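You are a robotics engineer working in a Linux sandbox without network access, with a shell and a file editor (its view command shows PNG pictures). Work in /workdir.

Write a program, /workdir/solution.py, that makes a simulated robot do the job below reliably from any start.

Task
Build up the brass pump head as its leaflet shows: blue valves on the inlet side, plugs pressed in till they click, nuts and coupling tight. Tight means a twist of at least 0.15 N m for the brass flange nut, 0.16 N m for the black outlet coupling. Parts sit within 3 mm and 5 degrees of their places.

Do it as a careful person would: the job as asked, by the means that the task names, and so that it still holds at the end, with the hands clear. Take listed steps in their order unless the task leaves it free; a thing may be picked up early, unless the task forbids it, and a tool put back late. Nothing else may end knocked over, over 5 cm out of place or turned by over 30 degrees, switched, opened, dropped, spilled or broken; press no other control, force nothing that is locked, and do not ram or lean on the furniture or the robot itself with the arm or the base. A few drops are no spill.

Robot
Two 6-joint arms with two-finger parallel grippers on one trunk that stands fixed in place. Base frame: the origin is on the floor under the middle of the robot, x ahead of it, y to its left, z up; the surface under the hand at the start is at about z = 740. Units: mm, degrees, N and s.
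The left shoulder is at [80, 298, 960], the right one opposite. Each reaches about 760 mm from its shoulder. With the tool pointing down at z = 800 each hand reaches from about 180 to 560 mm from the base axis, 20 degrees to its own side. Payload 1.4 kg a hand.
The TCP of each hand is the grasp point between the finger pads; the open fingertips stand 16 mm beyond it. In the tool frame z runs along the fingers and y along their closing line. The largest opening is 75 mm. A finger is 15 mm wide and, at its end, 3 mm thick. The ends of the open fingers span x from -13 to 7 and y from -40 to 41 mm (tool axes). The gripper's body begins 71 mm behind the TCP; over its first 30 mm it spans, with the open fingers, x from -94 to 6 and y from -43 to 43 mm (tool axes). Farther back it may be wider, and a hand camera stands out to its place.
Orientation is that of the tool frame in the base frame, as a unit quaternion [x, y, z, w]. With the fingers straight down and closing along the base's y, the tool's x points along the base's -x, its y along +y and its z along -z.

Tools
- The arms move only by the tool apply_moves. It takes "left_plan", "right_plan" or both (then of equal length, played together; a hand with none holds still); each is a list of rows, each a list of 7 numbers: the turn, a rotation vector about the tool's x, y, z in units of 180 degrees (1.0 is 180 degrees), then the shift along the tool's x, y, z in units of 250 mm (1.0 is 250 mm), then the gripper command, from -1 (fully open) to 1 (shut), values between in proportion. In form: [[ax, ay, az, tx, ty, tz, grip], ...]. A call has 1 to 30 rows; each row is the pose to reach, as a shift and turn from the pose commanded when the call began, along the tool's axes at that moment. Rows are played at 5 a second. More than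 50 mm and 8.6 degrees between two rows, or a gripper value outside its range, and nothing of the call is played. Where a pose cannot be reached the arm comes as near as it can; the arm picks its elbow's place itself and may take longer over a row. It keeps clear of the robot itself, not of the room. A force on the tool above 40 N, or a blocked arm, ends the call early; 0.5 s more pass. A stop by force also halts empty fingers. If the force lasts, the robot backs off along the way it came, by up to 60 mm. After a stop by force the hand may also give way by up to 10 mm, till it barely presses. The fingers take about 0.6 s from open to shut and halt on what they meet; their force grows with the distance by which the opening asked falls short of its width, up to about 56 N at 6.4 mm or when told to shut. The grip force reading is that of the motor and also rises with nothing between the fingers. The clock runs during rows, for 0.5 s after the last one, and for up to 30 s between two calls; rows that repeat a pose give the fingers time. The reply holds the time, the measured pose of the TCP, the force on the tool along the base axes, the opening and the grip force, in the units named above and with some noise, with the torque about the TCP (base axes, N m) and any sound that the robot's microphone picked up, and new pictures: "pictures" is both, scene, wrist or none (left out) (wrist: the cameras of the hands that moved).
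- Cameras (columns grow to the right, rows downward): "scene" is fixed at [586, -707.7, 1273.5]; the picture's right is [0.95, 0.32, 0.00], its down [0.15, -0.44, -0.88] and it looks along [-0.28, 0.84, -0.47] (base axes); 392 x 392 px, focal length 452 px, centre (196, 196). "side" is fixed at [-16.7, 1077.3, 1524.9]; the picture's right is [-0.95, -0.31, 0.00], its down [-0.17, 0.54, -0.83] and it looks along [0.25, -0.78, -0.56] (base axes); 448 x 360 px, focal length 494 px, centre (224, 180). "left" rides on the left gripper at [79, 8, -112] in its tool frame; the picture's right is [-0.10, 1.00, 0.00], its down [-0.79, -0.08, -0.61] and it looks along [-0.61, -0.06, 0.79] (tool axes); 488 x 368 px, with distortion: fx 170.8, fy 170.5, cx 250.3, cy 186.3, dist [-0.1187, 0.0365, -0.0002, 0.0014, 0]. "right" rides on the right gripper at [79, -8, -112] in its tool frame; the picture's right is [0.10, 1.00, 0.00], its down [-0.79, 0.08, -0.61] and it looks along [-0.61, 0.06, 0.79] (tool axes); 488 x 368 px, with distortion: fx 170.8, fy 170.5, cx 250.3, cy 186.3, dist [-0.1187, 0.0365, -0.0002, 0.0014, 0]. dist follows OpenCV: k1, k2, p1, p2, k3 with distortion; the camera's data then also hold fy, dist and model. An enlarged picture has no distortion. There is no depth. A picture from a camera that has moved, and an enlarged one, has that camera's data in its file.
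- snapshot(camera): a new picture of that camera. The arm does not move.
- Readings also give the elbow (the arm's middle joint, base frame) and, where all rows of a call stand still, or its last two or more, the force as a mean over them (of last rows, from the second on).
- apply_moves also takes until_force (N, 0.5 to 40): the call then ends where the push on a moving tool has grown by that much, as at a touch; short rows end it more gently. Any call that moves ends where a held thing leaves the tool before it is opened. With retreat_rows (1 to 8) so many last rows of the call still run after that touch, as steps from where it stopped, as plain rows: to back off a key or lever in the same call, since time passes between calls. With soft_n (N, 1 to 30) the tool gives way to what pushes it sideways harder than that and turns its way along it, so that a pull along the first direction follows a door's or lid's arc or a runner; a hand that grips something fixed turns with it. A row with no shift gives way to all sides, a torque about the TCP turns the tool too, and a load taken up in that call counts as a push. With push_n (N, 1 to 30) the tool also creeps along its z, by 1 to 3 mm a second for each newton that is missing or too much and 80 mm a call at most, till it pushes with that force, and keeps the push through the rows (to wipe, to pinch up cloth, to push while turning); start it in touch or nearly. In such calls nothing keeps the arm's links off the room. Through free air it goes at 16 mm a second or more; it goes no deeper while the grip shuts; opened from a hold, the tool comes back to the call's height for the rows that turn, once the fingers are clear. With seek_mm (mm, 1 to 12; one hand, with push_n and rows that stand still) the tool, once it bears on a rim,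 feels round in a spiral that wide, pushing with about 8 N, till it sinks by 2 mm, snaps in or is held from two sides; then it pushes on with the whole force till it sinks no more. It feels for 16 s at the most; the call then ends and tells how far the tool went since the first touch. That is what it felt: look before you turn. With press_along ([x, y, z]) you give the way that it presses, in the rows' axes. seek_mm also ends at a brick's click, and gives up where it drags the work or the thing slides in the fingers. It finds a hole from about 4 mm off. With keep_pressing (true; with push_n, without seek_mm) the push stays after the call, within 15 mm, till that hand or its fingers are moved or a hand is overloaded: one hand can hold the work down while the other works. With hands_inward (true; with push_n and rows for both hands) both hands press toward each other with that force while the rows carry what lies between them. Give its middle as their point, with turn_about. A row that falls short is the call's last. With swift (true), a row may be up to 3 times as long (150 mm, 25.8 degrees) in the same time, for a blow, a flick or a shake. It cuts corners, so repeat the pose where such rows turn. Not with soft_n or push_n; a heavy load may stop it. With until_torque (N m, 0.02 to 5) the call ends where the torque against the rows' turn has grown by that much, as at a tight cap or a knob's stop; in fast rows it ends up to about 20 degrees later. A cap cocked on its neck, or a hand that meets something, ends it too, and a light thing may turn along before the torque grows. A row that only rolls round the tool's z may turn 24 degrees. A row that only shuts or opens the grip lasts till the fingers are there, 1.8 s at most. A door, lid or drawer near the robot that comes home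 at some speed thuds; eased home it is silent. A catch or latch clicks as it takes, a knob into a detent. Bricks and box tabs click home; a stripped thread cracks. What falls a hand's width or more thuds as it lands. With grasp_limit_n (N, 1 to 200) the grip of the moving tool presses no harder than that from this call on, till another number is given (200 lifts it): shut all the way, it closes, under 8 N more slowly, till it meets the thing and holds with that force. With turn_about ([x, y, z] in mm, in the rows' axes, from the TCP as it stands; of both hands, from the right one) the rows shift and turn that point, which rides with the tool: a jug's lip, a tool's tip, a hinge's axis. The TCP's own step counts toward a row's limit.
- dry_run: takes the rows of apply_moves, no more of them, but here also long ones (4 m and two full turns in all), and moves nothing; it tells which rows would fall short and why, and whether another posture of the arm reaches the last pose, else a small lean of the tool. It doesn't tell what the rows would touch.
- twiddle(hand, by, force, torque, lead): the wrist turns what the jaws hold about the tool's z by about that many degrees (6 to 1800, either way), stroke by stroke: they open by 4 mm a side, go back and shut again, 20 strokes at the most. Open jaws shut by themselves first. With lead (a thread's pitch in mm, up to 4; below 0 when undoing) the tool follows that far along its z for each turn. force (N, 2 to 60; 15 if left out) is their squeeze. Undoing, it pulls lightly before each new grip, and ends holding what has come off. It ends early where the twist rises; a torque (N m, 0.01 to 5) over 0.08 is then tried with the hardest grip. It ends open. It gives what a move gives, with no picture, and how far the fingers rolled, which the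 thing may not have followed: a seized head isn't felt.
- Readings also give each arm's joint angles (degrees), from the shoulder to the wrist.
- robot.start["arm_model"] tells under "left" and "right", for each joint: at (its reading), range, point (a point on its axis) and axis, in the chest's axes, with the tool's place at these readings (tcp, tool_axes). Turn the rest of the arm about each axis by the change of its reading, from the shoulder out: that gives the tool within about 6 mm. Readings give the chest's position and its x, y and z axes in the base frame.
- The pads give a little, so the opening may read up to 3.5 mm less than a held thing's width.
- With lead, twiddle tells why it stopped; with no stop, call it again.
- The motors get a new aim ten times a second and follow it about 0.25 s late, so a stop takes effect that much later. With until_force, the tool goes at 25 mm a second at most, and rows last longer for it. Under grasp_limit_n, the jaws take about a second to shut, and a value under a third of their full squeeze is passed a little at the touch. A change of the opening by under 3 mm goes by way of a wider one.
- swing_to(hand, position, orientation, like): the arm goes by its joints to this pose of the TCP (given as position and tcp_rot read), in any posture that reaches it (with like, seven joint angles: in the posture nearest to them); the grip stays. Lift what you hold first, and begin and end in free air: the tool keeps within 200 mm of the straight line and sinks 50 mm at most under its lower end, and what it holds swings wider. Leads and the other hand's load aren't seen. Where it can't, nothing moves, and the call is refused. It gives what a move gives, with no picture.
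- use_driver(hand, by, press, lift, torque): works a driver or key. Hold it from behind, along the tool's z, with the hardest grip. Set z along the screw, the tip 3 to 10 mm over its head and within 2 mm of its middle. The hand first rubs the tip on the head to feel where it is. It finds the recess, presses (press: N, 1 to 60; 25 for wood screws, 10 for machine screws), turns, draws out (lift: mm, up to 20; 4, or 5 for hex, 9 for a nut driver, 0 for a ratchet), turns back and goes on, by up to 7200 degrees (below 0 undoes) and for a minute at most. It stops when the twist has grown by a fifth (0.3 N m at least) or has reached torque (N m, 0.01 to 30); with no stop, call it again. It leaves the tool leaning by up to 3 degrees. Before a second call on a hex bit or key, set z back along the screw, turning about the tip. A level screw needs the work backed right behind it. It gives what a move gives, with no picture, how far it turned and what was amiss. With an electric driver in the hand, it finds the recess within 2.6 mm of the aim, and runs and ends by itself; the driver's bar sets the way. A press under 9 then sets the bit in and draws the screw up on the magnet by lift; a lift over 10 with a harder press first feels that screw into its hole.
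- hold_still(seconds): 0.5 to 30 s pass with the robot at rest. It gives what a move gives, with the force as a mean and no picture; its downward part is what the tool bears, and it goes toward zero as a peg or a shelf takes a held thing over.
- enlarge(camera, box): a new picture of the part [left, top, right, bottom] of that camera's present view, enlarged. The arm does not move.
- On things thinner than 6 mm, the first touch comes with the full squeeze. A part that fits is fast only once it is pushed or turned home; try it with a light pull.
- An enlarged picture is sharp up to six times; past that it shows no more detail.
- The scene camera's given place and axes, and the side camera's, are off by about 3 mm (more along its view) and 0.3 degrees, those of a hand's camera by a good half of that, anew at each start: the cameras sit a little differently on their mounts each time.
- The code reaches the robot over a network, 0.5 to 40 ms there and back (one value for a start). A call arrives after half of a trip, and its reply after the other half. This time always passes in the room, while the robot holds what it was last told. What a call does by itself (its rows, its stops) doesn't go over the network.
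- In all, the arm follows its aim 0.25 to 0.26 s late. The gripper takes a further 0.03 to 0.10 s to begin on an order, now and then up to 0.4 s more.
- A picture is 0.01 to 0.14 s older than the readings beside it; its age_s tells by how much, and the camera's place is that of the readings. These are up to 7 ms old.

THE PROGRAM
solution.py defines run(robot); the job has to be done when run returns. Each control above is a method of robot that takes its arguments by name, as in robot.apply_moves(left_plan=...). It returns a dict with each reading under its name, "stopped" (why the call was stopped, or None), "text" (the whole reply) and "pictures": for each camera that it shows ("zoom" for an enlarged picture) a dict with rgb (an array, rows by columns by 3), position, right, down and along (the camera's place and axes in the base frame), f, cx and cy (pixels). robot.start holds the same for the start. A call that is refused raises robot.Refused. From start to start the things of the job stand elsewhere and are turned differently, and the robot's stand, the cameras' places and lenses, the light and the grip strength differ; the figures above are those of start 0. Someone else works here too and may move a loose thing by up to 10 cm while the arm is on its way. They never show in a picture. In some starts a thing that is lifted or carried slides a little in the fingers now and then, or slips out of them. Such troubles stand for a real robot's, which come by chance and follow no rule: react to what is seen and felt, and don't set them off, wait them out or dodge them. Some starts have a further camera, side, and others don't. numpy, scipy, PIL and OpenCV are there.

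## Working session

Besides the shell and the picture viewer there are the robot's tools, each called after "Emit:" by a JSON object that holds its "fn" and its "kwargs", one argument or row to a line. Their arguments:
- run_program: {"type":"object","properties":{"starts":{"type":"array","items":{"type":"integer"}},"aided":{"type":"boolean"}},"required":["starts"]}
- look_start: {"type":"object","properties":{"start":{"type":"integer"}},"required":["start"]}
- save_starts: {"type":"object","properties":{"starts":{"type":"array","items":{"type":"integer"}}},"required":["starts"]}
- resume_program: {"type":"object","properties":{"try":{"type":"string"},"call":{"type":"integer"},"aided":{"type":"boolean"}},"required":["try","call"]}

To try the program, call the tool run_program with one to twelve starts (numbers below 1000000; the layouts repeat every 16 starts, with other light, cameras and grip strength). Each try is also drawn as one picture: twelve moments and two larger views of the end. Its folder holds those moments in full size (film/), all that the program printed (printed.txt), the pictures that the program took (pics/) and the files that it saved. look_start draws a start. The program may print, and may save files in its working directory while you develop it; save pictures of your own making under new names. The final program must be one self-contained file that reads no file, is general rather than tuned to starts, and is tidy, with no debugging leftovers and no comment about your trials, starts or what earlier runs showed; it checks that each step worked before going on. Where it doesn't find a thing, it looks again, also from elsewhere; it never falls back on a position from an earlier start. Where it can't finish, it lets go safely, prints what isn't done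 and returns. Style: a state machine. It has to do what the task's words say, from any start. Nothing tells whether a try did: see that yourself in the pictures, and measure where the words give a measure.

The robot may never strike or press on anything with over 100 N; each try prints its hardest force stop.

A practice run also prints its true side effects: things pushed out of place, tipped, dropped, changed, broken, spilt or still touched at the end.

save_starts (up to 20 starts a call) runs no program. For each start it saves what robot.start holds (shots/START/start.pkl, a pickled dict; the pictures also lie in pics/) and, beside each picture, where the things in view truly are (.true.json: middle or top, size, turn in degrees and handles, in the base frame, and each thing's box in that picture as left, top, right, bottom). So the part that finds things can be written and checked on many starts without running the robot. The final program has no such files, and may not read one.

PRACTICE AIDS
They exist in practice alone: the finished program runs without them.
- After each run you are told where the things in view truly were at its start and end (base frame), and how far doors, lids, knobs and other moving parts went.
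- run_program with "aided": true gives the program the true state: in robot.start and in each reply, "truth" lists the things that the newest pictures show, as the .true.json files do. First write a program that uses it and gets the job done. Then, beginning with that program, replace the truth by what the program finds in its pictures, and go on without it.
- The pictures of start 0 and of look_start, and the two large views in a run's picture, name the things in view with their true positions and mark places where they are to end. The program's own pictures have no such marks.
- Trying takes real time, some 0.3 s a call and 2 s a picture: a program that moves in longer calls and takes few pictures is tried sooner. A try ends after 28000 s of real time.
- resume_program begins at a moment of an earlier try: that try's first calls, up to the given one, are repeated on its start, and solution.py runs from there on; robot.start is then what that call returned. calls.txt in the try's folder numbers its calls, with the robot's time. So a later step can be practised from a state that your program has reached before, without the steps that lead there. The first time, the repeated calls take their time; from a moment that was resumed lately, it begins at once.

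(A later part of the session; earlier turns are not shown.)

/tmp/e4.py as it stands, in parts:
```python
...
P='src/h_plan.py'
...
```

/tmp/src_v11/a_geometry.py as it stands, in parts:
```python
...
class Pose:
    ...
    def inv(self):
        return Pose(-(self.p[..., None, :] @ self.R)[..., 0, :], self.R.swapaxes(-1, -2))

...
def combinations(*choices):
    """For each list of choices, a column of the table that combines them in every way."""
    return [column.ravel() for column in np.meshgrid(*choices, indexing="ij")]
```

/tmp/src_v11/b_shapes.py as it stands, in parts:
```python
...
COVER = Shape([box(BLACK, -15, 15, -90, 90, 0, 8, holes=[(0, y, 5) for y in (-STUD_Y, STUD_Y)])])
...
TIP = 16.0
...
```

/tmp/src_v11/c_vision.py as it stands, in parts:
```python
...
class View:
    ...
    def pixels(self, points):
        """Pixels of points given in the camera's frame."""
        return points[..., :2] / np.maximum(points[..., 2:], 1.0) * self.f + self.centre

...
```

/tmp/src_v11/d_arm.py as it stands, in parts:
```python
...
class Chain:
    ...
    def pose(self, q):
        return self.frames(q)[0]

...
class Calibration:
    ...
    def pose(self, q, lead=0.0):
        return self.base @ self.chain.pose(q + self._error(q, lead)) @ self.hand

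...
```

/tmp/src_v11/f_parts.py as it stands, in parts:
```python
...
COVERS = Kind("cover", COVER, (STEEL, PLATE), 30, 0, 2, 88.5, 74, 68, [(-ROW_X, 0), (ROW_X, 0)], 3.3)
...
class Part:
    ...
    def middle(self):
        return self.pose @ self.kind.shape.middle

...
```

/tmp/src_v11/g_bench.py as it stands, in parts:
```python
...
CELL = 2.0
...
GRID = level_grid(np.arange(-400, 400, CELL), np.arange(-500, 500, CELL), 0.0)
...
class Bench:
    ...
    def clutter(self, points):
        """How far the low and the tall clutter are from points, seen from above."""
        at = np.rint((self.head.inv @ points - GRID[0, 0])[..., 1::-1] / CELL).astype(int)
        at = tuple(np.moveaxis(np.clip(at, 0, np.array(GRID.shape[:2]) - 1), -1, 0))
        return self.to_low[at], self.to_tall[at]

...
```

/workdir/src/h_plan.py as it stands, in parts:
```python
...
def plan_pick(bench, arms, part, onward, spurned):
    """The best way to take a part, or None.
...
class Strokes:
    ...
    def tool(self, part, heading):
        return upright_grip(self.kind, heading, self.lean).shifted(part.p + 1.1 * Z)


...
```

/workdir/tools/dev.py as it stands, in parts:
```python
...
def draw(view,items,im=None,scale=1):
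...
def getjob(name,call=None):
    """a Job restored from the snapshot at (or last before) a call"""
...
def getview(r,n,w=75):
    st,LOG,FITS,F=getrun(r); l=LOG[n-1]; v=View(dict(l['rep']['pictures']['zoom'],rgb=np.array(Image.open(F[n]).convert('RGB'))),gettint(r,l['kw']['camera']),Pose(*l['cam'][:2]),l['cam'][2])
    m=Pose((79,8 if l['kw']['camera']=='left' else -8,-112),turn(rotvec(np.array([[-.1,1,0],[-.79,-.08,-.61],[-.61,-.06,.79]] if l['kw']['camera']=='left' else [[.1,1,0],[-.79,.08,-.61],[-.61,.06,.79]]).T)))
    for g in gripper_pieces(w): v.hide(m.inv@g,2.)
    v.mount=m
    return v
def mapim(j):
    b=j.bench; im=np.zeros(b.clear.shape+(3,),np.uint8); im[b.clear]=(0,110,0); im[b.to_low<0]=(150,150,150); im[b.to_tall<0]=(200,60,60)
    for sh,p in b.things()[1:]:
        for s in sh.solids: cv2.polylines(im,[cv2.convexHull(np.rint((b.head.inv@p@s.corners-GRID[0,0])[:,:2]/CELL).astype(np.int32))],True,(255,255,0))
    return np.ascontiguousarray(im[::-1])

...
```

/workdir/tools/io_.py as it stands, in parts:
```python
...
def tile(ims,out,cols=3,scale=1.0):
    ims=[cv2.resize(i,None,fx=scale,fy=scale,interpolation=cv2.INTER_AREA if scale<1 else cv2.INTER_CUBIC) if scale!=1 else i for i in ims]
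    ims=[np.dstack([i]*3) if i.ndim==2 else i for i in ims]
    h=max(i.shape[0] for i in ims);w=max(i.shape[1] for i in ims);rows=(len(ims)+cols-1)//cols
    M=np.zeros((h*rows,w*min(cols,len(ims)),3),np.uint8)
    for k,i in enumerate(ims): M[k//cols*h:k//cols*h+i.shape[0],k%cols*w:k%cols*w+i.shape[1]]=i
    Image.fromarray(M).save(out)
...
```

Emit:
{"fn": "run_program", "kwargs": {
  "starts": [191,175,95,127,173,125,185,92,172,110,174,108],
  "aided": true
}}

```text
start 191: the program ran to its end; ended at 269 s after 181 calls; force stops 0; side effects: ph cover0 is still touched; picture: runs/037_start191/film.png
truly, at the start (base frame, mm): blue check valve middle [454.0, 222.0, 755.0], turned 20.0 degrees; blue check valve middle [496.0, 140.0, 755.0], turned -171.0 degrees; blue check valve middle [275.0, 159.0, 755.0], turned 153.0 degrees; black valve cover middle [192.0, -155.0, 754.0], turned -78.0 degrees; red check valve middle [281.0, 221.0, 755.0], turned -55.0 degrees; red check valve middle [513.0, -39.0, 755.0], turned -163.0 degrees; red check valve middle [214.0, 7.0, 755.0], turned -90.0 degrees; black valve cover middle [282.0, -142.0, 756.0], turned -81.0 degrees; large jetter middle [284.0, -402.0, 753.0], turned -13.0 degrees; valve plug middle [292.0, 87.0, 750.0], turned -118.0 degrees; valve plug middle [590.0, 112.0, 750.0], turned -152.0 degrees; valve plug middle [348.0, 55.0, 750.0], turned 162.0 degrees; brass flange nut middle [462.0, -369.0, 747.0], turned -4.0 degrees; brass flange nut middle [205.0, -422.0, 747.0], turned -39.0 degrees; valve plug middle [522.0, -90.0, 750.0], turned -51.0 degrees; valve plug middle [279.0, 19.0, 750.0], turned 151.0 degrees
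truly, at the end (base frame, mm): blue check valve middle [454.0, 222.0, 755.0], turned 20.0 degrees; blue check valve middle [496.0, 140.0, 755.0], turned -171.0 degrees; blue check valve middle [275.0, 159.0, 755.0], turned 153.0 degrees; black valve cover middle [204.0, -215.0, 787.0], turned -47.0 degrees; red check valve middle [281.0, 221.0, 755.0], turned -55.0 degrees; red check valve middle [513.0, -39.0, 755.0], turned -163.0 degrees; red check valve middle [214.0, 7.0, 755.0], turned -90.0 degrees; black valve cover middle [282.0, -142.0, 756.0], turned -81.0 degrees; large jetter middle [284.0, -402.0, 753.0], turned -13.0 degrees; valve plug middle [292.0, 87.0, 750.0], turned -118.0 degrees; valve plug middle [590.0, 112.0, 750.0], turned -152.0 degrees; valve plug middle [348.0, 55.0, 750.0], turned 162.0 degrees; brass flange nut middle [462.0, -369.0, 747.0], turned -4.0 degrees; brass flange nut middle [205.0, -422.0, 747.0], turned -39.0 degrees; valve plug middle [522.0, -90.0, 750.0], turned -51.0 degrees; valve plug middle [279.0, 19.0, 750.0], turned 151.0 degrees
No cover can be taken.
No cover can be taken.
got it
calls 181 sim 269 real 563 cpu 112

start 175: the program ran to its end; ended at 183 s after 115 calls; force stops 0; side effects: ph cover0 is still touched; picture: runs/037_start175/film.png
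truly, at the start (base frame, mm): blue check valve middle [454.0, 222.0, 755.0], turned 20.0 degrees; blue check valve middle [496.0, 140.0, 755.0], turned -171.0 degrees; blue check valve middle [275.0, 159.0, 755.0], turned 153.0 degrees; black valve cover middle [192.0, -155.0, 754.0], turned -78.0 degrees; red check valve middle [281.0, 221.0, 755.0], turned -55.0 degrees; red check valve middle [513.0, -39.0, 755.0], turned -163.0 degrees; red check valve middle [214.0, 7.0, 755.0], turned -90.0 degrees; black valve cover middle [282.0, -142.0, 756.0], turned -81.0 degrees; large jetter middle [284.0, -402.0, 753.0], turned -13.0 degrees; valve plug middle [292.0, 87.0, 750.0], turned -118.0 degrees; valve plug middle [590.0, 112.0, 750.0], turned -152.0 degrees; valve plug middle [348.0, 55.0, 750.0], turned 162.0 degrees; brass flange nut middle [462.0, -369.0, 747.0], turned -4.0 degrees; brass flange nut middle [205.0, -422.0, 747.0], turned -39.0 degrees; valve plug middle [522.0, -90.0, 750.0], turned -51.0 degrees; valve plug middle [279.0, 19.0, 750.0], turned 151.0 degrees
truly, at the end (base frame, mm): blue check valve middle [454.0, 222.0, 755.0], turned 20.0 degrees; blue check valve middle [496.0, 140.0, 755.0], turned -171.0 degrees; blue check valve middle [275.0, 159.0, 755.0], turned 153.0 degrees; black valve cover middle [208.0, -221.0, 787.0], turned -48.0 degrees; red check valve middle [281.0, 221.0, 755.0], turned -55.0 degrees; red check valve middle [513.0, -39.0, 755.0], turned -163.0 degrees; red check valve middle [214.0, 7.0, 755.0], turned -90.0 degrees; black valve cover middle [282.0, -142.0, 756.0], turned -81.0 degrees; large jetter middle [284.0, -402.0, 753.0], turned -13.0 degrees; valve plug middle [292.0, 87.0, 750.0],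 turned -118.0 degrees; valve plug middle [590.0, 112.0, 750.0], turned -152.0 degrees; valve plug middle [348.0, 55.0, 750.0], turned 162.0 degrees; brass flange nut middle [462.0, -369.0, 747.0], turned -4.0 degrees; brass flange nut middle [205.0, -422.0, 747.0], turned -39.0 degrees; valve plug middle [522.0, -90.0, 750.0], turned -51.0 degrees; valve plug middle [279.0, 19.0, 750.0], turned 151.0 degrees
got it
calls 115 sim 183 real 450 cpu 75

start 95: the program ran to its end; ended at 110 s after 82 calls; force stops 0; side effects: ph cover0 is still touched; picture: runs/037_start95/film.png
truly, at the start (base frame, mm): blue check valve middle [454.0, 222.0, 755.0], turned 20.0 degrees; blue check valve middle [496.0, 140.0, 755.0], turned -171.0 degrees; blue check valve middle [275.0, 159.0, 755.0], turned 153.0 degrees; black valve cover middle [192.0, -155.0, 754.0], turned -78.0 degrees; red check valve middle [281.0, 221.0, 755.0], turned -55.0 degrees; red check valve middle [513.0, -39.0, 755.0], turned -163.0 degrees; red check valve middle [214.0, 7.0, 755.0], turned -90.0 degrees; black valve cover middle [282.0, -142.0, 756.0], turned -81.0 degrees; large jetter middle [284.0, -402.0, 753.0], turned -13.0 degrees; valve plug middle [292.0, 87.0, 750.0], turned -118.0 degrees; valve plug middle [590.0, 112.0, 750.0], turned -152.0 degrees; valve plug middle [348.0, 55.0, 750.0], turned 162.0 degrees; brass flange nut middle [462.0, -369.0, 747.0], turned -4.0 degrees; brass flange nut middle [205.0, -422.0, 747.0], turned -39.0 degrees; valve plug middle [522.0, -90.0, 750.0], turned -51.0 degrees; valve plug middle [279.0, 19.0, 750.0], turned 151.0 degrees
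truly, at the end (base frame, mm): blue check valve middle [454.0, 222.0, 755.0], turned 20.0 degrees; blue check valve middle [496.0, 140.0, 755.0], turned -171.0 degrees; blue check valve middle [275.0, 159.0, 755.0], turned 153.0 degrees; black valve cover middle [204.0, -152.0, 799.0], turned -76.0 degrees; red check valve middle [281.0, 221.0, 755.0], turned -55.0 degrees; red check valve middle [513.0, -39.0, 755.0], turned -163.0 degrees; red check valve middle [214.0, 7.0, 755.0], turned -90.0 degrees; black valve cover middle [282.0, -142.0, 756.0], turned -81.0 degrees; large jetter middle [284.0, -402.0, 753.0], turned -13.0 degrees; valve plug middle [292.0, 87.0, 750.0], turned -118.0 degrees; valve plug middle [590.0, 112.0, 750.0], turned -152.0 degrees; valve plug middle [348.0, 55.0, 750.0], turned 162.0 degrees; brass flange nut middle [462.0, -369.0, 747.0], turned -4.0 degrees; brass flange nut middle [205.0, -422.0, 747.0], turned -39.0 degrees; valve plug middle [522.0, -90.0, 750.0], turned -51.0 degrees; valve plug middle [279.0, 19.0, 750.0], turned 151.0 degrees
got it
calls 82 sim 110 real 364 cpu 61

start 127: the program ran to its end; ended at 148 s after 95 calls; force stops 0; side effects: ph cover0 is still touched; picture: runs/037_start127/film.png
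truly, at the start (base frame, mm): blue check valve middle [454.0, 222.0, 755.0], turned 20.0 degrees; blue check valve middle [496.0, 140.0, 755.0], turned -171.0 degrees; blue check valve middle [275.0, 159.0, 755.0], turned 153.0 degrees; black valve cover middle [192.0, -155.0, 754.0], turned -78.0 degrees; red check valve middle [281.0, 221.0, 755.0], turned -55.0 degrees; red check valve middle [513.0, -39.0, 755.0], turned -163.0 degrees; red check valve middle [214.0, 7.0, 755.0], turned -90.0 degrees; black valve cover middle [282.0, -142.0, 756.0], turned -81.0 degrees; large jetter middle [284.0, -402.0, 753.0], turned -13.0 degrees; valve plug middle [292.0, 87.0, 750.0], turned -118.0 degrees; valve plug middle [590.0, 112.0, 750.0], turned -152.0 degrees; valve plug middle [348.0, 55.0, 750.0], turned 162.0 degrees; brass flange nut middle [462.0, -369.0, 747.0], turned -4.0 degrees; brass flange nut middle [205.0, -422.0, 747.0], turned -39.0 degrees; valve plug middle [522.0, -90.0, 750.0], turned -51.0 degrees; valve plug middle [279.0, 19.0, 750.0], turned 151.0 degrees
truly, at the end (base frame, mm): blue check valve middle [454.0, 222.0, 755.0], turned 20.0 degrees; blue check valve middle [496.0, 140.0, 755.0], turned -171.0 degrees; blue check valve middle [275.0, 159.0, 755.0], turned 153.0 degrees; black valve cover middle [205.0, -190.0, 801.0], turned -72.0 degrees; red check valve middle [281.0, 221.0, 755.0], turned -55.0 degrees; red check valve middle [513.0, -39.0, 755.0], turned -163.0 degrees; red check valve middle [214.0, 7.0, 755.0], turned -90.0 degrees; black valve cover middle [282.0, -142.0, 756.0], turned -81.0 degrees; large jetter middle [284.0, -402.0, 753.0], turned -13.0 degrees; valve plug middle [292.0, 87.0, 750.0],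 turned -118.0 degrees; valve plug middle [590.0, 112.0, 750.0], turned -152.0 degrees; valve plug middle [348.0, 55.0, 750.0], turned 162.0 degrees; brass flange nut middle [462.0, -369.0, 747.0], turned -4.0 degrees; brass flange nut middle [205.0, -422.0, 747.0], turned -39.0 degrees; valve plug middle [522.0, -90.0, 750.0], turned -51.0 degrees; valve plug middle [279.0, 19.0, 750.0], turned 151.0 degrees
got it
calls 95 sim 148 real 412 cpu 67

start 173: the program ran to its end; ended at 161 s after 108 calls; force stops 0; side effects: ph cover0 is still touched; picture: runs/037_start173/film.png
truly, at the start (base frame, mm): blue check valve middle [435.0, 230.0, 755.0], turned 12.0 degrees; blue check valve middle [518.0, 3.0, 755.0], turned 116.0 degrees; blue check valve middle [228.0, 119.0, 755.0], turned 119.0 degrees; black valve cover middle [202.0, -111.0, 756.0], turned -97.0 degrees; red check valve middle [389.0, 46.0, 755.0], turned -43.0 degrees; red check valve middle [280.0, 40.0, 755.0], turned 178.0 degrees; red check valve middle [175.0, 162.0, 755.0], turned 42.0 degrees; black valve cover middle [285.0, -141.0, 756.0], turned -95.0 degrees; large jetter middle [373.0, -365.0, 753.0], turned 82.0 degrees; valve plug middle [300.0, 132.0, 750.0], turned 84.0 degrees; valve plug middle [489.0, -120.0, 750.0], turned 29.0 degrees; valve plug middle [339.0, 80.0, 750.0], turned 71.0 degrees; brass flange nut middle [531.0, -206.0, 747.0], turned -22.0 degrees; brass flange nut middle [455.0, -352.0, 747.0], turned 78.0 degrees; valve plug middle [492.0, 55.0, 750.0], turned -77.0 degrees; valve plug middle [431.0, 122.0, 750.0], turned 145.0 degrees
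truly, at the end (base frame, mm): blue check valve middle [435.0, 230.0, 755.0], turned 12.0 degrees; blue check valve middle [518.0, 3.0, 755.0], turned 116.0 degrees; blue check valve middle [228.0, 119.0, 755.0], turned 119.0 degrees; black valve cover middle [213.0, -114.0, 797.0], turned -97.0 degrees; red check valve middle [389.0, 46.0, 755.0], turned -43.0 degrees; red check valve middle [280.0, 40.0, 755.0], turned 178.0 degrees; red check valve middle [175.0, 162.0, 755.0], turned 42.0 degrees; black valve cover middle [285.0, -141.0, 756.0], turned -95.0 degrees; large jetter middle [373.0, -365.0, 753.0], turned 82.0 degrees; valve plug middle [300.0, 132.0, 750.0], turned 84.0 degrees; valve plug middle [489.0, -120.0, 750.0], turned 29.0 degrees; valve plug middle [339.0, 80.0, 750.0], turned 71.0 degrees; brass flange nut middle [531.0, -206.0, 747.0], turned -22.0 degrees; brass flange nut middle [455.0, -352.0, 747.0], turned 78.0 degrees; valve plug middle [492.0, 55.0, 750.0], turned -77.0 degrees; valve plug middle [431.0, 122.0, 750.0], turned 145.0 degrees
GRASP: the fingers are held up beside the cover
got it
calls 108 sim 161 real 398 cpu 61

start 125: the program ran to its end; ended at 114 s after 81 calls; force stops 0; side effects: ph cover0 is still touched; picture: runs/037_start125/film.png
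truly, at the start (base frame, mm): blue check valve middle [435.0, 230.0, 755.0], turned 12.0 degrees; blue check valve middle [518.0, 3.0, 755.0], turned 116.0 degrees; blue check valve middle [228.0, 119.0, 755.0], turned 119.0 degrees; black valve cover middle [202.0, -111.0, 756.0], turned -97.0 degrees; red check valve middle [389.0, 46.0, 755.0], turned -43.0 degrees; red check valve middle [280.0, 40.0, 755.0], turned 178.0 degrees; red check valve middle [175.0, 162.0, 755.0], turned 42.0 degrees; black valve cover middle [285.0, -141.0, 756.0], turned -95.0 degrees; large jetter middle [373.0, -365.0, 753.0], turned 82.0 degrees; valve plug middle [300.0, 132.0, 750.0], turned 84.0 degrees; valve plug middle [489.0, -120.0, 750.0], turned 29.0 degrees; valve plug middle [339.0, 80.0, 750.0], turned 71.0 degrees; brass flange nut middle [531.0, -206.0, 747.0], turned -22.0 degrees; brass flange nut middle [455.0, -352.0, 747.0], turned 78.0 degrees; valve plug middle [492.0, 55.0, 750.0], turned -77.0 degrees; valve plug middle [431.0, 122.0, 750.0], turned 145.0 degrees
truly, at the end (base frame, mm): blue check valve middle [435.0, 230.0, 755.0], turned 12.0 degrees; blue check valve middle [518.0, 3.0, 755.0], turned 116.0 degrees; blue check valve middle [228.0, 119.0, 755.0], turned 119.0 degrees; black valve cover middle [212.0, -111.0, 795.0], turned -97.0 degrees; red check valve middle [389.0, 46.0, 755.0], turned -43.0 degrees; red check valve middle [280.0, 40.0, 755.0], turned 178.0 degrees; red check valve middle [175.0, 162.0, 755.0], turned 42.0 degrees; black valve cover middle [285.0, -141.0, 756.0], turned -95.0 degrees; large jetter middle [373.0, -365.0, 753.0], turned 82.0 degrees; valve plug middle [300.0, 132.0, 750.0], turned 84.0 degrees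; valve plug middle [489.0, -120.0, 750.0], turned 29.0 degrees; valve plug middle [339.0, 80.0, 750.0], turned 71.0 degrees; brass flange nut middle [531.0, -206.0, 747.0], turned -22.0 degrees; brass flange nut middle [455.0, -352.0, 747.0], turned 78.0 degrees; valve plug middle [492.0, 55.0, 750.0], turned -77.0 degrees; valve plug middle [431.0, 122.0, 750.0], turned 145.0 degrees
got it
calls 81 sim 114 real 339 cpu 52

start 185: the program ran to its end; ended at 122 s after 87 calls; force stops 0; side effects: ph cover0 is still touched; picture: runs/037_start185/film.png
truly, at the start (base frame, mm): blue check valve middle [532.0, 166.0, 755.0], turned -62.0 degrees; blue check valve middle [524.0, 29.0, 755.0], turned -133.0 degrees; blue check valve middle [542.0, 84.0, 755.0], turned 57.0 degrees; black valve cover middle [205.0, -82.0, 752.0], turned -86.0 degrees; red check valve middle [299.0, 172.0, 755.0], turned 12.0 degrees; red check valve middle [277.0, 360.0, 755.0], turned 80.0 degrees; red check valve middle [191.0, 347.0, 755.0], turned 73.0 degrees; black valve cover middle [296.0, 18.0, 756.0], turned -87.0 degrees; large jetter middle [348.0, -152.0, 753.0], turned -60.0 degrees; valve plug middle [522.0, 245.0, 750.0], turned -11.0 degrees; valve plug middle [381.0, 267.0, 750.0], turned 145.0 degrees; valve plug middle [422.0, 368.0, 750.0], turned -49.0 degrees; brass flange nut middle [282.0, -200.0, 747.0], turned 23.0 degrees; brass flange nut middle [486.0, -241.0, 747.0], turned 175.0 degrees; valve plug middle [223.0, 122.0, 750.0], turned -21.0 degrees; valve plug middle [214.0, 185.0, 750.0], turned 67.0 degrees
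truly, at the end (base frame, mm): blue check valve middle [532.0, 166.0, 755.0], turned -62.0 degrees; blue check valve middle [524.0, 29.0, 755.0], turned -133.0 degrees; blue check valve middle [542.0, 84.0, 755.0], turned 57.0 degrees; black valve cover middle [209.0, -83.0, 796.0], turned -86.0 degrees; red check valve middle [299.0, 172.0, 755.0], turned 12.0 degrees; red check valve middle [277.0, 360.0, 755.0], turned 80.0 degrees; red check valve middle [191.0, 347.0, 755.0], turned 73.0 degrees; black valve cover middle [296.0, 18.0, 756.0], turned -87.0 degrees; large jetter middle [348.0, -152.0, 753.0], turned -60.0 degrees; valve plug middle [522.0, 245.0, 750.0], turned -11.0 degrees; valve plug middle [381.0, 267.0, 750.0], turned 145.0 degrees; valve plug middle [422.0, 368.0, 750.0], turned -49.0 degrees; brass flange nut middle [282.0, -200.0, 747.0], turned 23.0 degrees; brass flange nut middle [486.0, -241.0, 747.0], turned 175.0 degrees; valve plug middle [223.0, 122.0, 750.0], turned -21.0 degrees; valve plug middle [214.0, 185.0, 750.0], turned 67.0 degrees
got it
calls 87 sim 122 real 332 cpu 53

start 92: the program ran to its end; ended at 351 s after 178 calls; force stops 0; side effects: none; picture: runs/037_start92/film.png
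truly, at the start (base frame, mm): blue check valve middle [488.0, 357.0, 755.0], turned -152.0 degrees; blue check valve middle [272.0, 191.0, 755.0], turned 48.0 degrees; blue check valve middle [324.0, 363.0, 755.0], turned 128.0 degrees; black valve cover middle [173.0, 48.0, 744.0], turned -91.0 degrees; red check valve middle [573.0, 415.0, 755.0], turned 171.0 degrees; red check valve middle [343.0, 230.0, 755.0], turned 78.0 degrees; red check valve middle [238.0, 418.0, 755.0], turned -170.0 degrees; black valve cover middle [286.0, 55.0, 756.0], turned -94.0 degrees; large jetter middle [386.0, -124.0, 753.0], turned -58.0 degrees; valve plug middle [296.0, 260.0, 750.0], turned 94.0 degrees; valve plug middle [221.0, 204.0, 750.0], turned 77.0 degrees; valve plug middle [174.0, 289.0, 750.0], turned 23.0 degrees; brass flange nut middle [506.0, 27.0, 747.0], turned 66.0 degrees; brass flange nut middle [276.0, -238.0, 747.0], turned 136.0 degrees; valve plug middle [634.0, 281.0, 750.0], turned 33.0 degrees; valve plug middle [510.0, 88.0, 750.0], turned 138.0 degrees
truly, at the end (base frame, mm): blue check valve middle [488.0, 357.0, 755.0], turned -152.0 degrees; blue check valve middle [272.0, 191.0, 755.0], turned 48.0 degrees; blue check valve middle [324.0, 363.0, 755.0], turned 128.0 degrees; black valve cover middle [173.0, 48.0, 744.0], turned -91.0 degrees; red check valve middle [573.0, 415.0, 755.0], turned 171.0 degrees; red check valve middle [343.0, 230.0, 755.0], turned 78.0 degrees; red check valve middle [238.0, 418.0, 755.0], turned -170.0 degrees; black valve cover middle [286.0, 55.0, 756.0], turned -94.0 degrees; large jetter middle [386.0, -124.0, 753.0], turned -58.0 degrees; valve plug middle [296.0, 260.0, 750.0], turned 94.0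 degrees; valve plug middle [221.0, 204.0, 750.0], turned 77.0 degrees; valve plug middle [174.0, 289.0, 750.0], turned 23.0 degrees; brass flange nut middle [506.0, 27.0, 747.0], turned 66.0 degrees; brass flange nut middle [276.0, -238.0, 747.0], turned 136.0 degrees; valve plug middle [634.0, 281.0, 750.0], turned 33.0 degrees; valve plug middle [510.0, 88.0, 750.0], turned 138.0 degrees
DRAG: the right arm didn't get there
DRAG: the right arm didn't get there
DRAG: the right arm didn't get there
DRAG: the right arm didn't get there
DRAG: the right arm didn't get there
DRAG: the right arm didn't get there
DRAG: the right arm didn't get there
Not done: 2 x cover
calls 178 sim 351 real 657 cpu 142

start 172: the program ran to its end; ended at 169 s after 108 calls; force stops 0; side effects: ph cover0 is still touched; picture: runs/037_start172/film.png
truly, at the start (base frame, mm): blue check valve middle [488.0, 357.0, 755.0], turned -152.0 degrees; blue check valve middle [272.0, 191.0, 755.0], turned 48.0 degrees; blue check valve middle [324.0, 363.0, 755.0], turned 128.0 degrees; black valve cover middle [173.0, 48.0, 744.0], turned -91.0 degrees; red check valve middle [573.0, 415.0, 755.0], turned 171.0 degrees; red check valve middle [343.0, 230.0, 755.0], turned 78.0 degrees; red check valve middle [238.0, 418.0, 755.0], turned -170.0 degrees; black valve cover middle [286.0, 55.0, 756.0], turned -94.0 degrees; large jetter middle [386.0, -124.0, 753.0], turned -58.0 degrees; valve plug middle [296.0, 260.0, 750.0], turned 94.0 degrees; valve plug middle [221.0, 204.0, 750.0], turned 77.0 degrees; valve plug middle [174.0, 289.0, 750.0], turned 23.0 degrees; brass flange nut middle [506.0, 27.0, 747.0], turned 66.0 degrees; brass flange nut middle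 [276.0, -238.0, 747.0], turned 136.0 degrees; valve plug middle [634.0, 281.0, 750.0], turned 33.0 degrees; valve plug middle [510.0, 88.0, 750.0], turned 138.0 degrees
truly, at the end (base frame, mm): blue check valve middle [488.0, 357.0, 755.0], turned -152.0 degrees; blue check valve middle [272.0, 191.0, 755.0], turned 48.0 degrees; blue check valve middle [324.0, 363.0, 755.0], turned 128.0 degrees; black valve cover middle [222.0, -105.0, 783.0], turned -78.0 degrees; red check valve middle [573.0, 415.0, 755.0], turned 171.0 degrees; red check valve middle [343.0, 230.0, 755.0], turned 78.0 degrees; red check valve middle [238.0, 418.0, 755.0], turned -170.0 degrees; black valve cover middle [286.0, 55.0, 756.0], turned -94.0 degrees; large jetter middle [386.0, -124.0, 753.0], turned -58.0 degrees; valve plug middle [296.0, 260.0, 750.0], turned 94.0 degrees; valve plug middle [221.0, 204.0, 750.0], turned 77.0 degrees; valve plug middle [174.0, 289.0, 750.0], turned 23.0 degrees; brass flange nut middle [506.0, 27.0, 747.0], turned 66.0 degrees; brass flange nut middle [276.0, -238.0, 747.0], turned 136.0 degrees; valve plug middle [634.0, 281.0, 750.0], turned 33.0 degrees; valve plug middle [510.0, 88.0, 750.0], turned 138.0 degrees
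GRASP: the right arm was stopped: stopped in row 10 (right hand): the held thing left the tool; the commanded pose is now the measured one
got it
calls 108 sim 169 real 422 cpu 66

start 110: the program ran to its end; ended at 193 s after 110 calls; force stops 0; side effects: ph cover0 is still touched; picture: runs/037_start110/film.png
truly, at the start (base frame, mm): blue check valve middle [280.0, 353.0, 755.0], turned -80.0 degrees; blue check valve middle [377.0, 219.0, 755.0], turned 89.0 degrees; blue check valve middle [406.0, 372.0, 755.0], turned -47.0 degrees; black valve cover middle [189.0, 28.0, 751.0], turned -90.0 degrees; red check valve middle [204.0, 236.0, 755.0], turned -70.0 degrees; red check valve middle [470.0, 290.0, 755.0], turned 66.0 degrees; red check valve middle [575.0, 171.0, 755.0], turned -96.0 degrees; black valve cover middle [279.0, 14.0, 756.0], turned -78.0 degrees; large jetter middle [331.0, -265.0, 753.0], turned 16.0 degrees; valve plug middle [196.0, 296.0, 750.0], turned 178.0 degrees; valve plug middle [544.0, 309.0, 750.0], turned 95.0 degrees; valve plug middle [255.0, 191.0, 750.0], turned 71.0 degrees; brass flange nut middle [323.0, 217.0, 747.0], turned 59.0 degrees; brass flange nut middle [481.0, -217.0, 747.0], turned -85.0 degrees; valve plug middle [457.0, 360.0, 750.0], turned 44.0 degrees; valve plug middle [273.0, 282.0, 750.0], turned 17.0 degrees
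truly, at the end (base frame, mm): blue check valve middle [280.0, 353.0, 755.0], turned -80.0 degrees; blue check valve middle [377.0, 219.0, 755.0], turned 89.0 degrees; blue check valve middle [406.0, 372.0, 755.0], turned -47.0 degrees; black valve cover middle [231.0, 249.0, 790.0], turned -106.0 degrees; red check valve middle [199.0, 241.0, 755.0], turned -61.0 degrees; red check valve middle [470.0, 290.0, 755.0], turned 66.0 degrees; red check valve middle [575.0, 171.0, 755.0], turned -96.0 degrees; black valve cover middle [279.0, 14.0, 756.0], turned -78.0 degrees; large jetter middle [331.0, -265.0, 753.0], turned 16.0 degrees; valve plug middle [196.0, 296.0, 750.0], turned 178.0 degrees; valve plug middle [544.0, 309.0, 750.0], turned 95.0 degrees; valve plug middle [255.0, 191.0, 750.0], turned 71.0 degrees; brass flange nut middle [323.0, 217.0, 747.0], turned 59.0 degrees; brass flange nut middle [481.0, -217.0, 747.0], turned -85.0 degrees; valve plug middle [457.0, 360.0, 750.0], turned 44.0 degrees; valve plug middle [274.0, 282.0, 750.0], turned 17.0 degrees
got it
calls 110 sim 193 real 469 cpu 84

start 174: the program ran to its end; ended at 193 s after 114 calls; force stops 0; side effects: ph cover0 is still touched; picture: runs/037_start174/film.png
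truly, at the start (base frame, mm): blue check valve middle [280.0, 353.0, 755.0], turned -80.0 degrees; blue check valve middle [376.0, 220.0, 755.0], turned 89.0 degrees; blue check valve middle [406.0, 372.0, 755.0], turned -47.0 degrees; black valve cover middle [189.0, 28.0, 751.0], turned -90.0 degrees; red check valve middle [203.0, 236.0, 755.0], turned -70.0 degrees; red check valve middle [470.0, 290.0, 755.0], turned 66.0 degrees; red check valve middle [575.0, 172.0, 755.0], turned -96.0 degrees; black valve cover middle [279.0, 14.0, 756.0], turned -78.0 degrees; large jetter middle [331.0, -265.0, 753.0], turned 16.0 degrees; valve plug middle [196.0, 296.0, 750.0], turned 178.0 degrees; valve plug middle [543.0, 309.0, 750.0], turned 95.0 degrees; valve plug middle [255.0, 191.0, 750.0], turned 71.0 degrees; brass flange nut middle [323.0, 217.0, 747.0], turned 59.0 degrees; brass flange nut middle [481.0, -217.0, 747.0], turned -85.0 degrees; valve plug middle [457.0, 360.0, 750.0], turned 44.0 degrees; valve plug middle [273.0, 282.0, 750.0], turned 17.0 degrees
truly, at the end (base frame, mm): blue check valve middle [280.0, 353.0, 755.0], turned -80.0 degrees; blue check valve middle [376.0, 220.0, 755.0], turned 89.0 degrees; blue check valve middle [406.0, 372.0, 755.0], turned -47.0 degrees; black valve cover middle [214.0, 149.0, 788.0], turned -112.0 degrees; red check valve middle [204.0, 237.0, 755.0], turned -68.0 degrees; red check valve middle [470.0, 290.0, 755.0], turned 66.0 degrees; red check valve middle [575.0, 172.0, 755.0], turned -96.0 degrees; black valve cover middle [279.0, 14.0, 756.0], turned -78.0 degrees; large jetter middle [331.0, -265.0, 753.0], turned 16.0 degrees; valve plug middle [196.0, 296.0, 750.0], turned 178.0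 degrees; valve plug middle [543.0, 309.0, 750.0], turned 95.0 degrees; valve plug middle [269.0, 202.0, 750.0], turned 67.0 degrees; brass flange nut middle [323.0, 217.0, 747.0], turned 59.0 degrees; brass flange nut middle [481.0, -217.0, 747.0], turned -85.0 degrees; valve plug middle [457.0, 360.0, 750.0], turned 44.0 degrees; valve plug middle [273.0, 282.0, 750.0], turned 17.0 degrees
got it
calls 114 sim 193 real 476 cpu 88

start 108: the program ran to its end; ended at 204 s after 120 calls; force stops 0; side effects: ph cover0 is still touched; picture: runs/037_start108/film.png
truly, at the start (base frame, mm): blue check valve middle [488.0, 357.0, 755.0], turned -152.0 degrees; blue check valve middle [272.0, 191.0, 755.0], turned 48.0 degrees; blue check valve middle [324.0, 363.0, 755.0], turned 128.0 degrees; black valve cover middle [173.0, 48.0, 744.0], turned -91.0 degrees; red check valve middle [573.0, 415.0, 755.0], turned 171.0 degrees; red check valve middle [343.0, 230.0, 755.0], turned 78.0 degrees; red check valve middle [238.0, 418.0, 755.0], turned -170.0 degrees; black valve cover middle [286.0, 55.0, 756.0], turned -94.0 degrees; large jetter middle [386.0, -124.0, 753.0], turned -58.0 degrees; valve plug middle [296.0, 260.0, 750.0], turned 94.0 degrees; valve plug middle [221.0, 204.0, 750.0], turned 77.0 degrees; valve plug middle [174.0, 289.0, 750.0], turned 23.0 degrees; brass flange nut middle [506.0, 27.0, 747.0], turned 66.0 degrees; brass flange nut middle [276.0, -238.0, 747.0], turned 136.0 degrees; valve plug middle [634.0, 281.0, 750.0], turned 33.0 degrees; valve plug middle [510.0, 88.0, 750.0], turned 138.0 degrees
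truly, at the end (base frame, mm): blue check valve middle [488.0, 357.0, 755.0], turned -152.0 degrees; blue check valve middle [272.0, 191.0, 755.0], turned 48.0 degrees; blue check valve middle [324.0, 363.0, 755.0], turned 128.0 degrees; black valve cover middle [226.0, -158.0, 783.0], turned -81.0 degrees; red check valve middle [573.0, 415.0, 755.0], turned 171.0 degrees; red check valve middle [343.0, 230.0, 755.0], turned 78.0 degrees; red check valve middle [238.0, 418.0, 755.0], turned -170.0 degrees; black valve cover middle [286.0, 55.0, 756.0], turned -94.0 degrees; large jetter middle [386.0, -124.0, 753.0], turned -58.0 degrees; valve plug middle [296.0, 260.0, 750.0], turned 94.0 degrees; valve plug middle [221.0, 204.0, 750.0], turned 77.0 degrees; valve plug middle [174.0, 289.0, 750.0], turned 23.0 degrees; brass flange nut middle [506.0, 27.0, 747.0], turned 66.0 degrees; brass flange nut middle [276.0, -238.0, 747.0], turned 136.0 degrees; valve plug middle [634.0, 281.0, 750.0], turned 33.0 degrees; valve plug middle [510.0, 88.0, 750.0], turned 138.0 degrees
got it
calls 120 sim 204 real 463 cpu 83
```

```bash
cd /workdir && for s in 191 175 127 173 172 110 174 108; do echo == $s; sed -n '/CHOOSE/,$p' runs/037_start$s/notes.txt | grep -h "dragplan\|landed\|dragged\|MISHAP\|down \|SURVEY"  | awk '/dragplan/{p=$0;next}{if(p)print p;p="";print}' | cut -c1-130; done; sed -n '/CHOOSE/,$p' runs/037_start92/notes.txt | head -32 | cut -c1-330
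```

```text
== 191
[68 87s]   dragplan right 2.39 [17. 29. 130. 43. -4. 15.] [210.93 -230.28 762.76] [53.39 -60.41 0.]
[72 108s]   landed [0.75 -0.53 5.25]
[73 112s]   landed [-3.65 0.4 -0.14]
[75 118s]   dragged [60.96 -56.57 -14.15] [53.39 -60.41 0.] [-0.47 1.31 -0.54 0.98 0.38 -0.86] [-4.6 1.7 2.9]
[81 123s] SURVEY
[121 164s] SURVEY
[158 216s]   dragplan right 2.22 [4. 29. 137. 34. -10. 31.] [210.19 -238.8 747.28] [69.61 -40.68 -0.]
[162 235s]   landed [3.27 -0.03 4.26]
[163 241s]   landed [0.14 -1.11 1.34]
[165 246s]   dragged [52.72 -35.68 0.84] [69.61 -40.68 -0.] [-0.44 1.38 -1.14 -4.31 1.32 0.04] [-6.1 2.1 5.9]
[178 265s]   down [2.66 -0.54 1.54]
== 175
[74 90s]   dragplan right 1.94 [17. 28. 131. 43. -4. 15.] [213.19 -229.76 762.51] [53.63 -60.2 0.]
[78 106s]   landed [2.64 0.06 2.99]
[79 111s]   landed [0.66 0.83 -3.53]
[81 117s]   dragged [60.79 -55.69 -13.25] [53.63 -60.2 0.] [-0.55 1.09 -0.46 0.97 0.44 -0.72] [-3.6 1.8 2.8]
[92 131s]   dragplan right 2.21 [2. 28. 137. 35. -9. 29.] [217.06 -247.05 747.72] [69.75 -40.44 -0.]
[96 150s]   landed [3.58 -0.97 3.5]
[97 156s]   landed [-1.18 1.14 1.33]
[99 161s]   dragged [54.09 -33.36 -2.5] [69.75 -40.44 -0.] [-0.23 1.16 -0.8 -3.91 1.16 0.32] [-4.8 0.5 4.6]
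[112 179s]   down [0.91 1.05 1.98]
== 127
[71 94s]   dragplan right 2.46 [17. 30. 131. 41. -4. 15.] [201.49 -225.27 749.6] [63.35 -109.48 0.]
[75 113s]   landed [4.25 0.46 3.49]
[76 118s]   landed [-2.26 0.15 -2.13]
[78 123s]   dragged [71.31 -103.2 -3.47] [63.35 -109.48 0.] [-0.22 1.28 -0.75 1.18 0.69 -0.62] [-4.8 0.5 2.2]
[92 145s]   down [1.96 0.07 -0.54]
== 173
[89 132s]   down [5.17 1.13 11.47]
[90 133s] MISHAP the fingers are held up beside the cover
[105 158s]   down [2.23 1.24 0.47]
== 172
[67 87s]   dragplan right 3.60 [52. 38. 109. 46. -18. 50.] [176.55 -27.43 764.49] [74.49 -170.23 0.]
[71 106s]   landed [2.64 0.34 4.59]
[72 110s]   landed [-0.24 0.65 -0.28]
[74 116s]   dragged [57.18 -155.5 -18.81] [74.49 -170.23 0.] [-0.57 1.63 -0.56 -2.87 3.49 -0.82] [-4.4 0.5 6.7]
[87 137s]   down [0.19 0.79 0.04]
[90 141s] MISHAP the right arm was stopped: stopped in row 10 (right hand): the held thing left the tool; the commanded pose is no
[105 167s]   down [1.38 -0.66 1.57]
== 110
[70 96s]   dragplan left 8.23 [-42. 33. 122. 40. 15. -39.] [184.73 107.59 754.53] [39.58 120.14 0.]
[74 116s]   landed [3.05 -2.33 5.49]
[75 120s]   landed [-1.88 0.58 -0.47]
[77 126s]   dragged [38.02 111.33 -7.88] [39.58 120.14 0.] [0.61 0.98 -0.25 -0.71 -1.9 0.95] [-6.1 -1.4 3.8]
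[87 141s]   dragplan left 6.63 [-52. 28. 136. 32. -13. 37.] [219.58 214.81 747.44] [32.24 115.59 0.]
[91 157s]   landed [1.22 -1.95 3.7]
[92 163s]   landed [1.22 1.48 0.47]
[94 168s]   dragged [28.78 113.36 -0.2] [32.24 115.59 0.] [0.77 0.94 0.8 -3.27 2.77 1.06] [0.3 -6.8 8.9]
[107 189s]   down [0.41 0.39 0.3]
== 174
[71 97s]   dragplan left 5.02 [-41. 34. 122. 39. 15. -38.] [194.28 100.38 753.61] [40.72 119.76 0.]
[75 114s]   landed [0.91 -1.43 5.75]
[76 118s]   landed [-3.2 -0.61 2.94]
[78 124s]   dragged [43.49 115.93 -8.09] [40.72 119.76 0.] [0.13 0.92 -0.42 0.51 -0.61 0.61] [-4. 0.5 3.1]
[91 141s]   dragplan left 7.80 [-25. 25. 142. 24. 18. -52.] [190.88 149.83 746.71] [75.66 69.29 -0.]
[95 159s]   landed [1.58 -0.22 4.1]
[96 164s]   landed [0.17 -0.53 0.77]
[98 170s]   dragged [58.14 66.47 1.16] [75.66 69.29 -0.] [0.27 1.5 -0.83 -3.23 -3.04 0.39] [-5.1 -1.8 6.7]
[111 190s]   down [-0.14 -0.83 1.3]
== 108
[67 88s]   dragplan right 4.64 [52. 38. 110. 44. -18. 49.] [172.44 -28.8 764.82] [76.3 -169.42 0.]
[71 106s]   landed [-0.43 0.18 3.8]
[72 111s]   landed [2.48 0.89 2.61]
[74 116s]   dragged [56.91 -150.84 -15.77] [76.3 -169.42 0.] [-0.67 1.59 -0.82 -2.7 3.72 -1.42] [-4.6 1.4 7.2]
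[92 149s]   dragplan right 11.00 [24. 36. 123. 40. -9. 22.] [225.83 -178.97 747.06] [13.71 -68.64 -0.]
[96 165s]   landed [2.16 1.15 4.7]
[97 170s]   landed [-0.95 -1.17 3.33]
[99 175s]   dragged [12.42 -54.1 2.3] [13.71 -68.64 -0.] [-0.86 1.16 0.45 -3.8 4.17 -1.5] [0.6 3.2 7.]
[117 201s]   down [-0.02 2.66 1.99]
[64 74s] CHOOSE cover (-27.0, 0)
[64 74s]   plan None
[64 74s]   plan None
[64 74s]   dragplan right 7.88 [53. 40. 111. 41. -18. 51.] [165.49 -31.81 747.65] [71.76 -171.39 0.]
[64 74s] APPROACH
[68 88s]   identify cover 0.69 [170.5 40.7 755.7] tilt 6 heading 0
[68 88s]   plan None
[68 88s]   plan None
[68 88s]   dragplan right 4.94 [52. 37. 111. 45. -18. 50.] [171.43 -34.72 765.89] [76.6 -169.28 0.]
[68 88s] DRAG
[71 101s]   identify cover 0.67 [165.3 46.1 744.4] tilt 0 heading -1
[72 106s]    >> apply_moves right hand out of reach, approached as far as the arm can: row 17 (row 17: the arm would meet the robot's body; short by 6.0 mm and 0.0 degrees)
[73 106s]   landed [4.77 2.07 13.62]
[74 109s]    >> apply_moves right hand out of reach, approached as far as the arm can: row 9 (row 9: the arm would meet the robot's body; short by 5.0 mm and 0.0 degrees)
[75 109s] MISHAP the right arm didn't get there
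[75 109s] RECOVER
[76 110s]    >> apply_moves right hand out of reach, approached as far as the arm can: row 3 (row 3: the arm would meet the robot's body; short by 5.0 mm and 0.0 degrees)
[77 111s] SEARCH
[81 119s] CHOOSE cover (-27.0, 0)
[81 119s]   plan None
[81 119s]   plan None
[81 119s]   dragplan right 4.94 [52. 37. 111. 45. -18. 50.] [171.43 -34.72 765.89] [76.6 -169.28 0.]
[81 119s] APPROACH
[85 127s]   identify cover 0.69 [171.4 41.9 755.] tilt 6 heading 1
[85 127s]   plan None
[85 127s]   plan None
[85 127s]   dragplan right 4.82 [52. 38. 110. 45. -18. 50.] [172.66 -33.53 765.1] [77.4 -168.92 0.]
[85 127s] DRAG
[88 141s]   identify cover 0.69 [165.5 46.1 744.4] tilt 0 heading -1
[89 146s]    >> apply_moves right hand out of reach, approached as far as the arm can: row 17 (row 17: the arm would meet the robot's body; short by 6.0 mm and 0.0 degrees)
[90 146s]   landed [5.41 0.24 12.27]
[91 149s]    >> apply_moves right hand out of reach, approached as far as the arm can: row 9 (row 9: the arm would meet the robot's body; short by 3.0 mm and 0.0 degrees)
```

```bash
cd /workdir && sed -n '/CHOOSE/,$p' runs/037_start191/notes.txt | grep -v "landed\|dragged" | cut -c1-130 | head -48; echo; sed -n '/CHOOSE/,$p' runs/037_start173/notes.txt | cut -c1-130 | head -32
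```

```text
[62 77s] CHOOSE cover (-27.0, 0)
[62 77s]   plan None
[62 77s]   plan None
[62 77s]   dragplan right 1.94 [18. 29. 130. 43. -4. 15.] [210.54 -229.75 761.75] [53.3 -60.49 0.]
[62 77s] APPROACH
[68 87s]   identify cover 0.59 [195.7 -156.5 751.7] tilt 5 heading 12
[68 87s]   plan None
[68 87s]   plan None
[68 87s]   dragplan right 2.39 [17. 29. 130. 43. -4. 15.] [210.93 -230.28 762.76] [53.39 -60.41 0.]
[68 87s] DRAG
[71 103s]   identify cover 0.67 [196.1 -156.7 751.2] tilt 5 heading 12
[73 112s]   hooked [-3.19 0.22 -0.99]
[77 120s] SEARCH
[81 123s]   identify cover 0.49 [182.6 -189.4 742.6] tilt 0 heading 30
[81 123s] CHOOSE cover (-27.0, 0)
[81 123s] SURVEY
[99 141s]   identify coupling 0.50 [395.7 -423.8 758.6] tilt 84 heading -90
[119 164s]   identify red valve 0.53 [287.1 278.4 748.1] tilt 69 heading 92
[120 164s]   identify plug 0.56 [247.1 303.2 752.9] tilt 98 heading -180
[121 164s]   identify blue valve 0.52 [330.9 301.9 749.9] tilt 80 heading 101
[121 164s]   parts [3, 3, 7, 1, 4, 1, 1] [408.72 -120.62 740.]
[121 164s] CHOOSE cover (-27.0, 0)
[121 164s] SURVEY
[134 187s]   identify cover 0.62 [172.6 -172.2 742.] tilt 0 heading 30
[152 207s]   parts [3, 3, 7, 2, 4, 1, 1] [408.72 -120.62 740.]
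[152 207s] CHOOSE cover (-27.0, 0)
[152 207s]   plan None
[152 207s]   plan None
[152 207s]   dragplan right 2.22 [4. 29. 137. 34. -10. 31.] [210.51 -238.07 746.22] [69.57 -40.75 0.]
[152 207s] APPROACH
[154 216s]   sight 0.77 758 [1.64 -0.57 0.32]
[158 216s]   identify cover 0.56 [172.2 -172.9 743.4] tilt 0 heading 30
[158 216s]   plan None
[158 216s]   plan None
[158 216s]   dragplan right 2.22 [4. 29. 137. 34. -10. 31.] [210.19 -238.8 747.28] [69.61 -40.68 -0.]
[158 216s] DRAG
[161 230s]   identify cover 0.53 [172.4 -172.2 743.2] tilt 0 heading 30
[163 241s]   hooked [0.44 -0.3 1.02]
[167 248s] SEARCH
[171 252s]   identify cover 0.72 [208.1 -216.9 742.5] tilt 0 heading 42
[171 252s] CHOOSE cover (-27.0, 0)
[171 252s]   plan right 6.45 [9. 19. 149. 19. -8. 55.] lean 12
[171 252s] APPROACH
[175 254s]   identify cover 0.71 [208.3 -217. 743.] tilt 0 heading 42
[175 254s]   plan right 5.94 [9. 19. 149. 19. -8. 55.] lean 12
[175 254s] GRASP
[178 265s]   down [2.66 -0.54 1.54]
[179 266s]   width 29.60

[62 79s] CHOOSE cover (-27.0, 0)
[62 79s]   plan left 9.40 [-60. 38. 115. -3. 33. 23.] lean 42
[62 79s] APPROACH
[66 89s]   sight 0.77 902 [1.66 2.14 -2.22]
[70 89s]   identify cover 0.69 [204.6 -109.8 754.9] tilt 0 heading 173
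[70 89s]   plan right 9.23 [58. 39. 110. 47. -6. -26.] lean 18
[70 89s] APPROACH
[76 102s]   identify cover 0.77 [204.6 -108.9 755.3] tilt 0 heading 174
[76 102s]   plan left 9.51 [-61. 37. 115. -3. 33. 22.] lean 42
[76 102s] APPROACH
[83 114s]   identify coupling 0.48 [196.8 -73.7 765.4] tilt 101 heading 174
[84 114s]   identify cover 0.68 [204.8 -109.6 755.] tilt 0 heading 173
[84 114s]   plan right 9.21 [58. 39. 110. 47. -6. -26.] lean 18
[84 114s] GRASP
[89 132s]   down [5.17 1.13 11.47]
[90 133s] MISHAP the fingers are held up beside the cover
[90 133s] RECOVER
[91 134s] SEARCH
[94 137s] CHOOSE cover (-27.0, 0)
[94 137s]   plan left 9.48 [-61. 38. 114. -3. 33. 22.] lean 42
[94 137s] APPROACH
[102 147s]   identify cover 0.69 [204.9 -109.7 754.7] tilt 0 heading 173
[102 147s]   plan left 9.33 [-61. 38. 114. -3. 33. 22.] lean 42
[102 147s] GRASP
[105 158s]   down [2.23 1.24 0.47]
[106 160s]   width 30.20
[108 161s]   held 0.70 [-0.8 1. 0.7 -0.4 0. -0.1]
[108 161s] CARRY
```

```bash
cd /workdir && cat > /tmp/g8.py <<'E'
from dev import *
ims=[]
for r,n in (('037_start173',84),('037_start191',68),('037_start191',81)):
    j=getjob(r,n); b=j.bench
    v=getview(r,n); P=min((p for p in b.parts if p.kind is COVERS),key=lambda p:p.middle[0])
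    im=draw(v,[(COVER,v.pose.inv@P.pose,(255,255,0))],((v.rgb/255)**.6*255).astype(np.uint8))
    p=plan_pick(b,j.arms,P,j.seating_cost,[])
    m=mapim(j); c=np.rint((b.head.inv@P.middle-GRID[0,0])[:2]/CELL).astype(int); y=len(m)-c[1]
    if p:
        tips=p.tool@np.transpose(combinations((-12,0,7),(-23,23),[TIP])); print(P.pose.inv@tips,b.clutter(tips)[0],tips[:,2])
        for q in v.pixels(v.pose.inv@tips): cv2.circle(im,(int(q[0]),int(q[1])),2,(255,0,0),-1)
    ims+= [cv2.resize(im,(480,400)),cv2.resize(m[y-50:y+50,c[0]-60:c[0]+60],None,fx=4,fy=4,interpolation=0)]
tile(ims[::2]+ims[1::2],'view/g3.png',3)
E
./py /tmp/g8.py
```

```text
[[-20.08 -32.78 -10.35]
 [ 24.52 -32.72   0.93]
 [-20.69 -21.03  -8.  ]
 [ 23.9  -20.96   3.29]
 [-21.05 -14.17  -6.62]
 [ 23.55 -14.11   4.66]] [ 6.39 50.36  5.6  48.    9.99 49.18] [740.56 751.69 742.98 754.11 744.4  755.53]
[[ 23.01  11.93  -6.06]
 [-22.99  11.93  -6.09]
 [ 23.01  -0.07  -5.98]
 [-22.99  -0.07  -6.01]
 [ 23.01  -7.07  -5.94]
 [-22.99  -7.07  -5.97]] [48.    2.   50.    4.   47.99  6.  ] [745.09 745.09 745.09 745.09 745.09 745.09]
```

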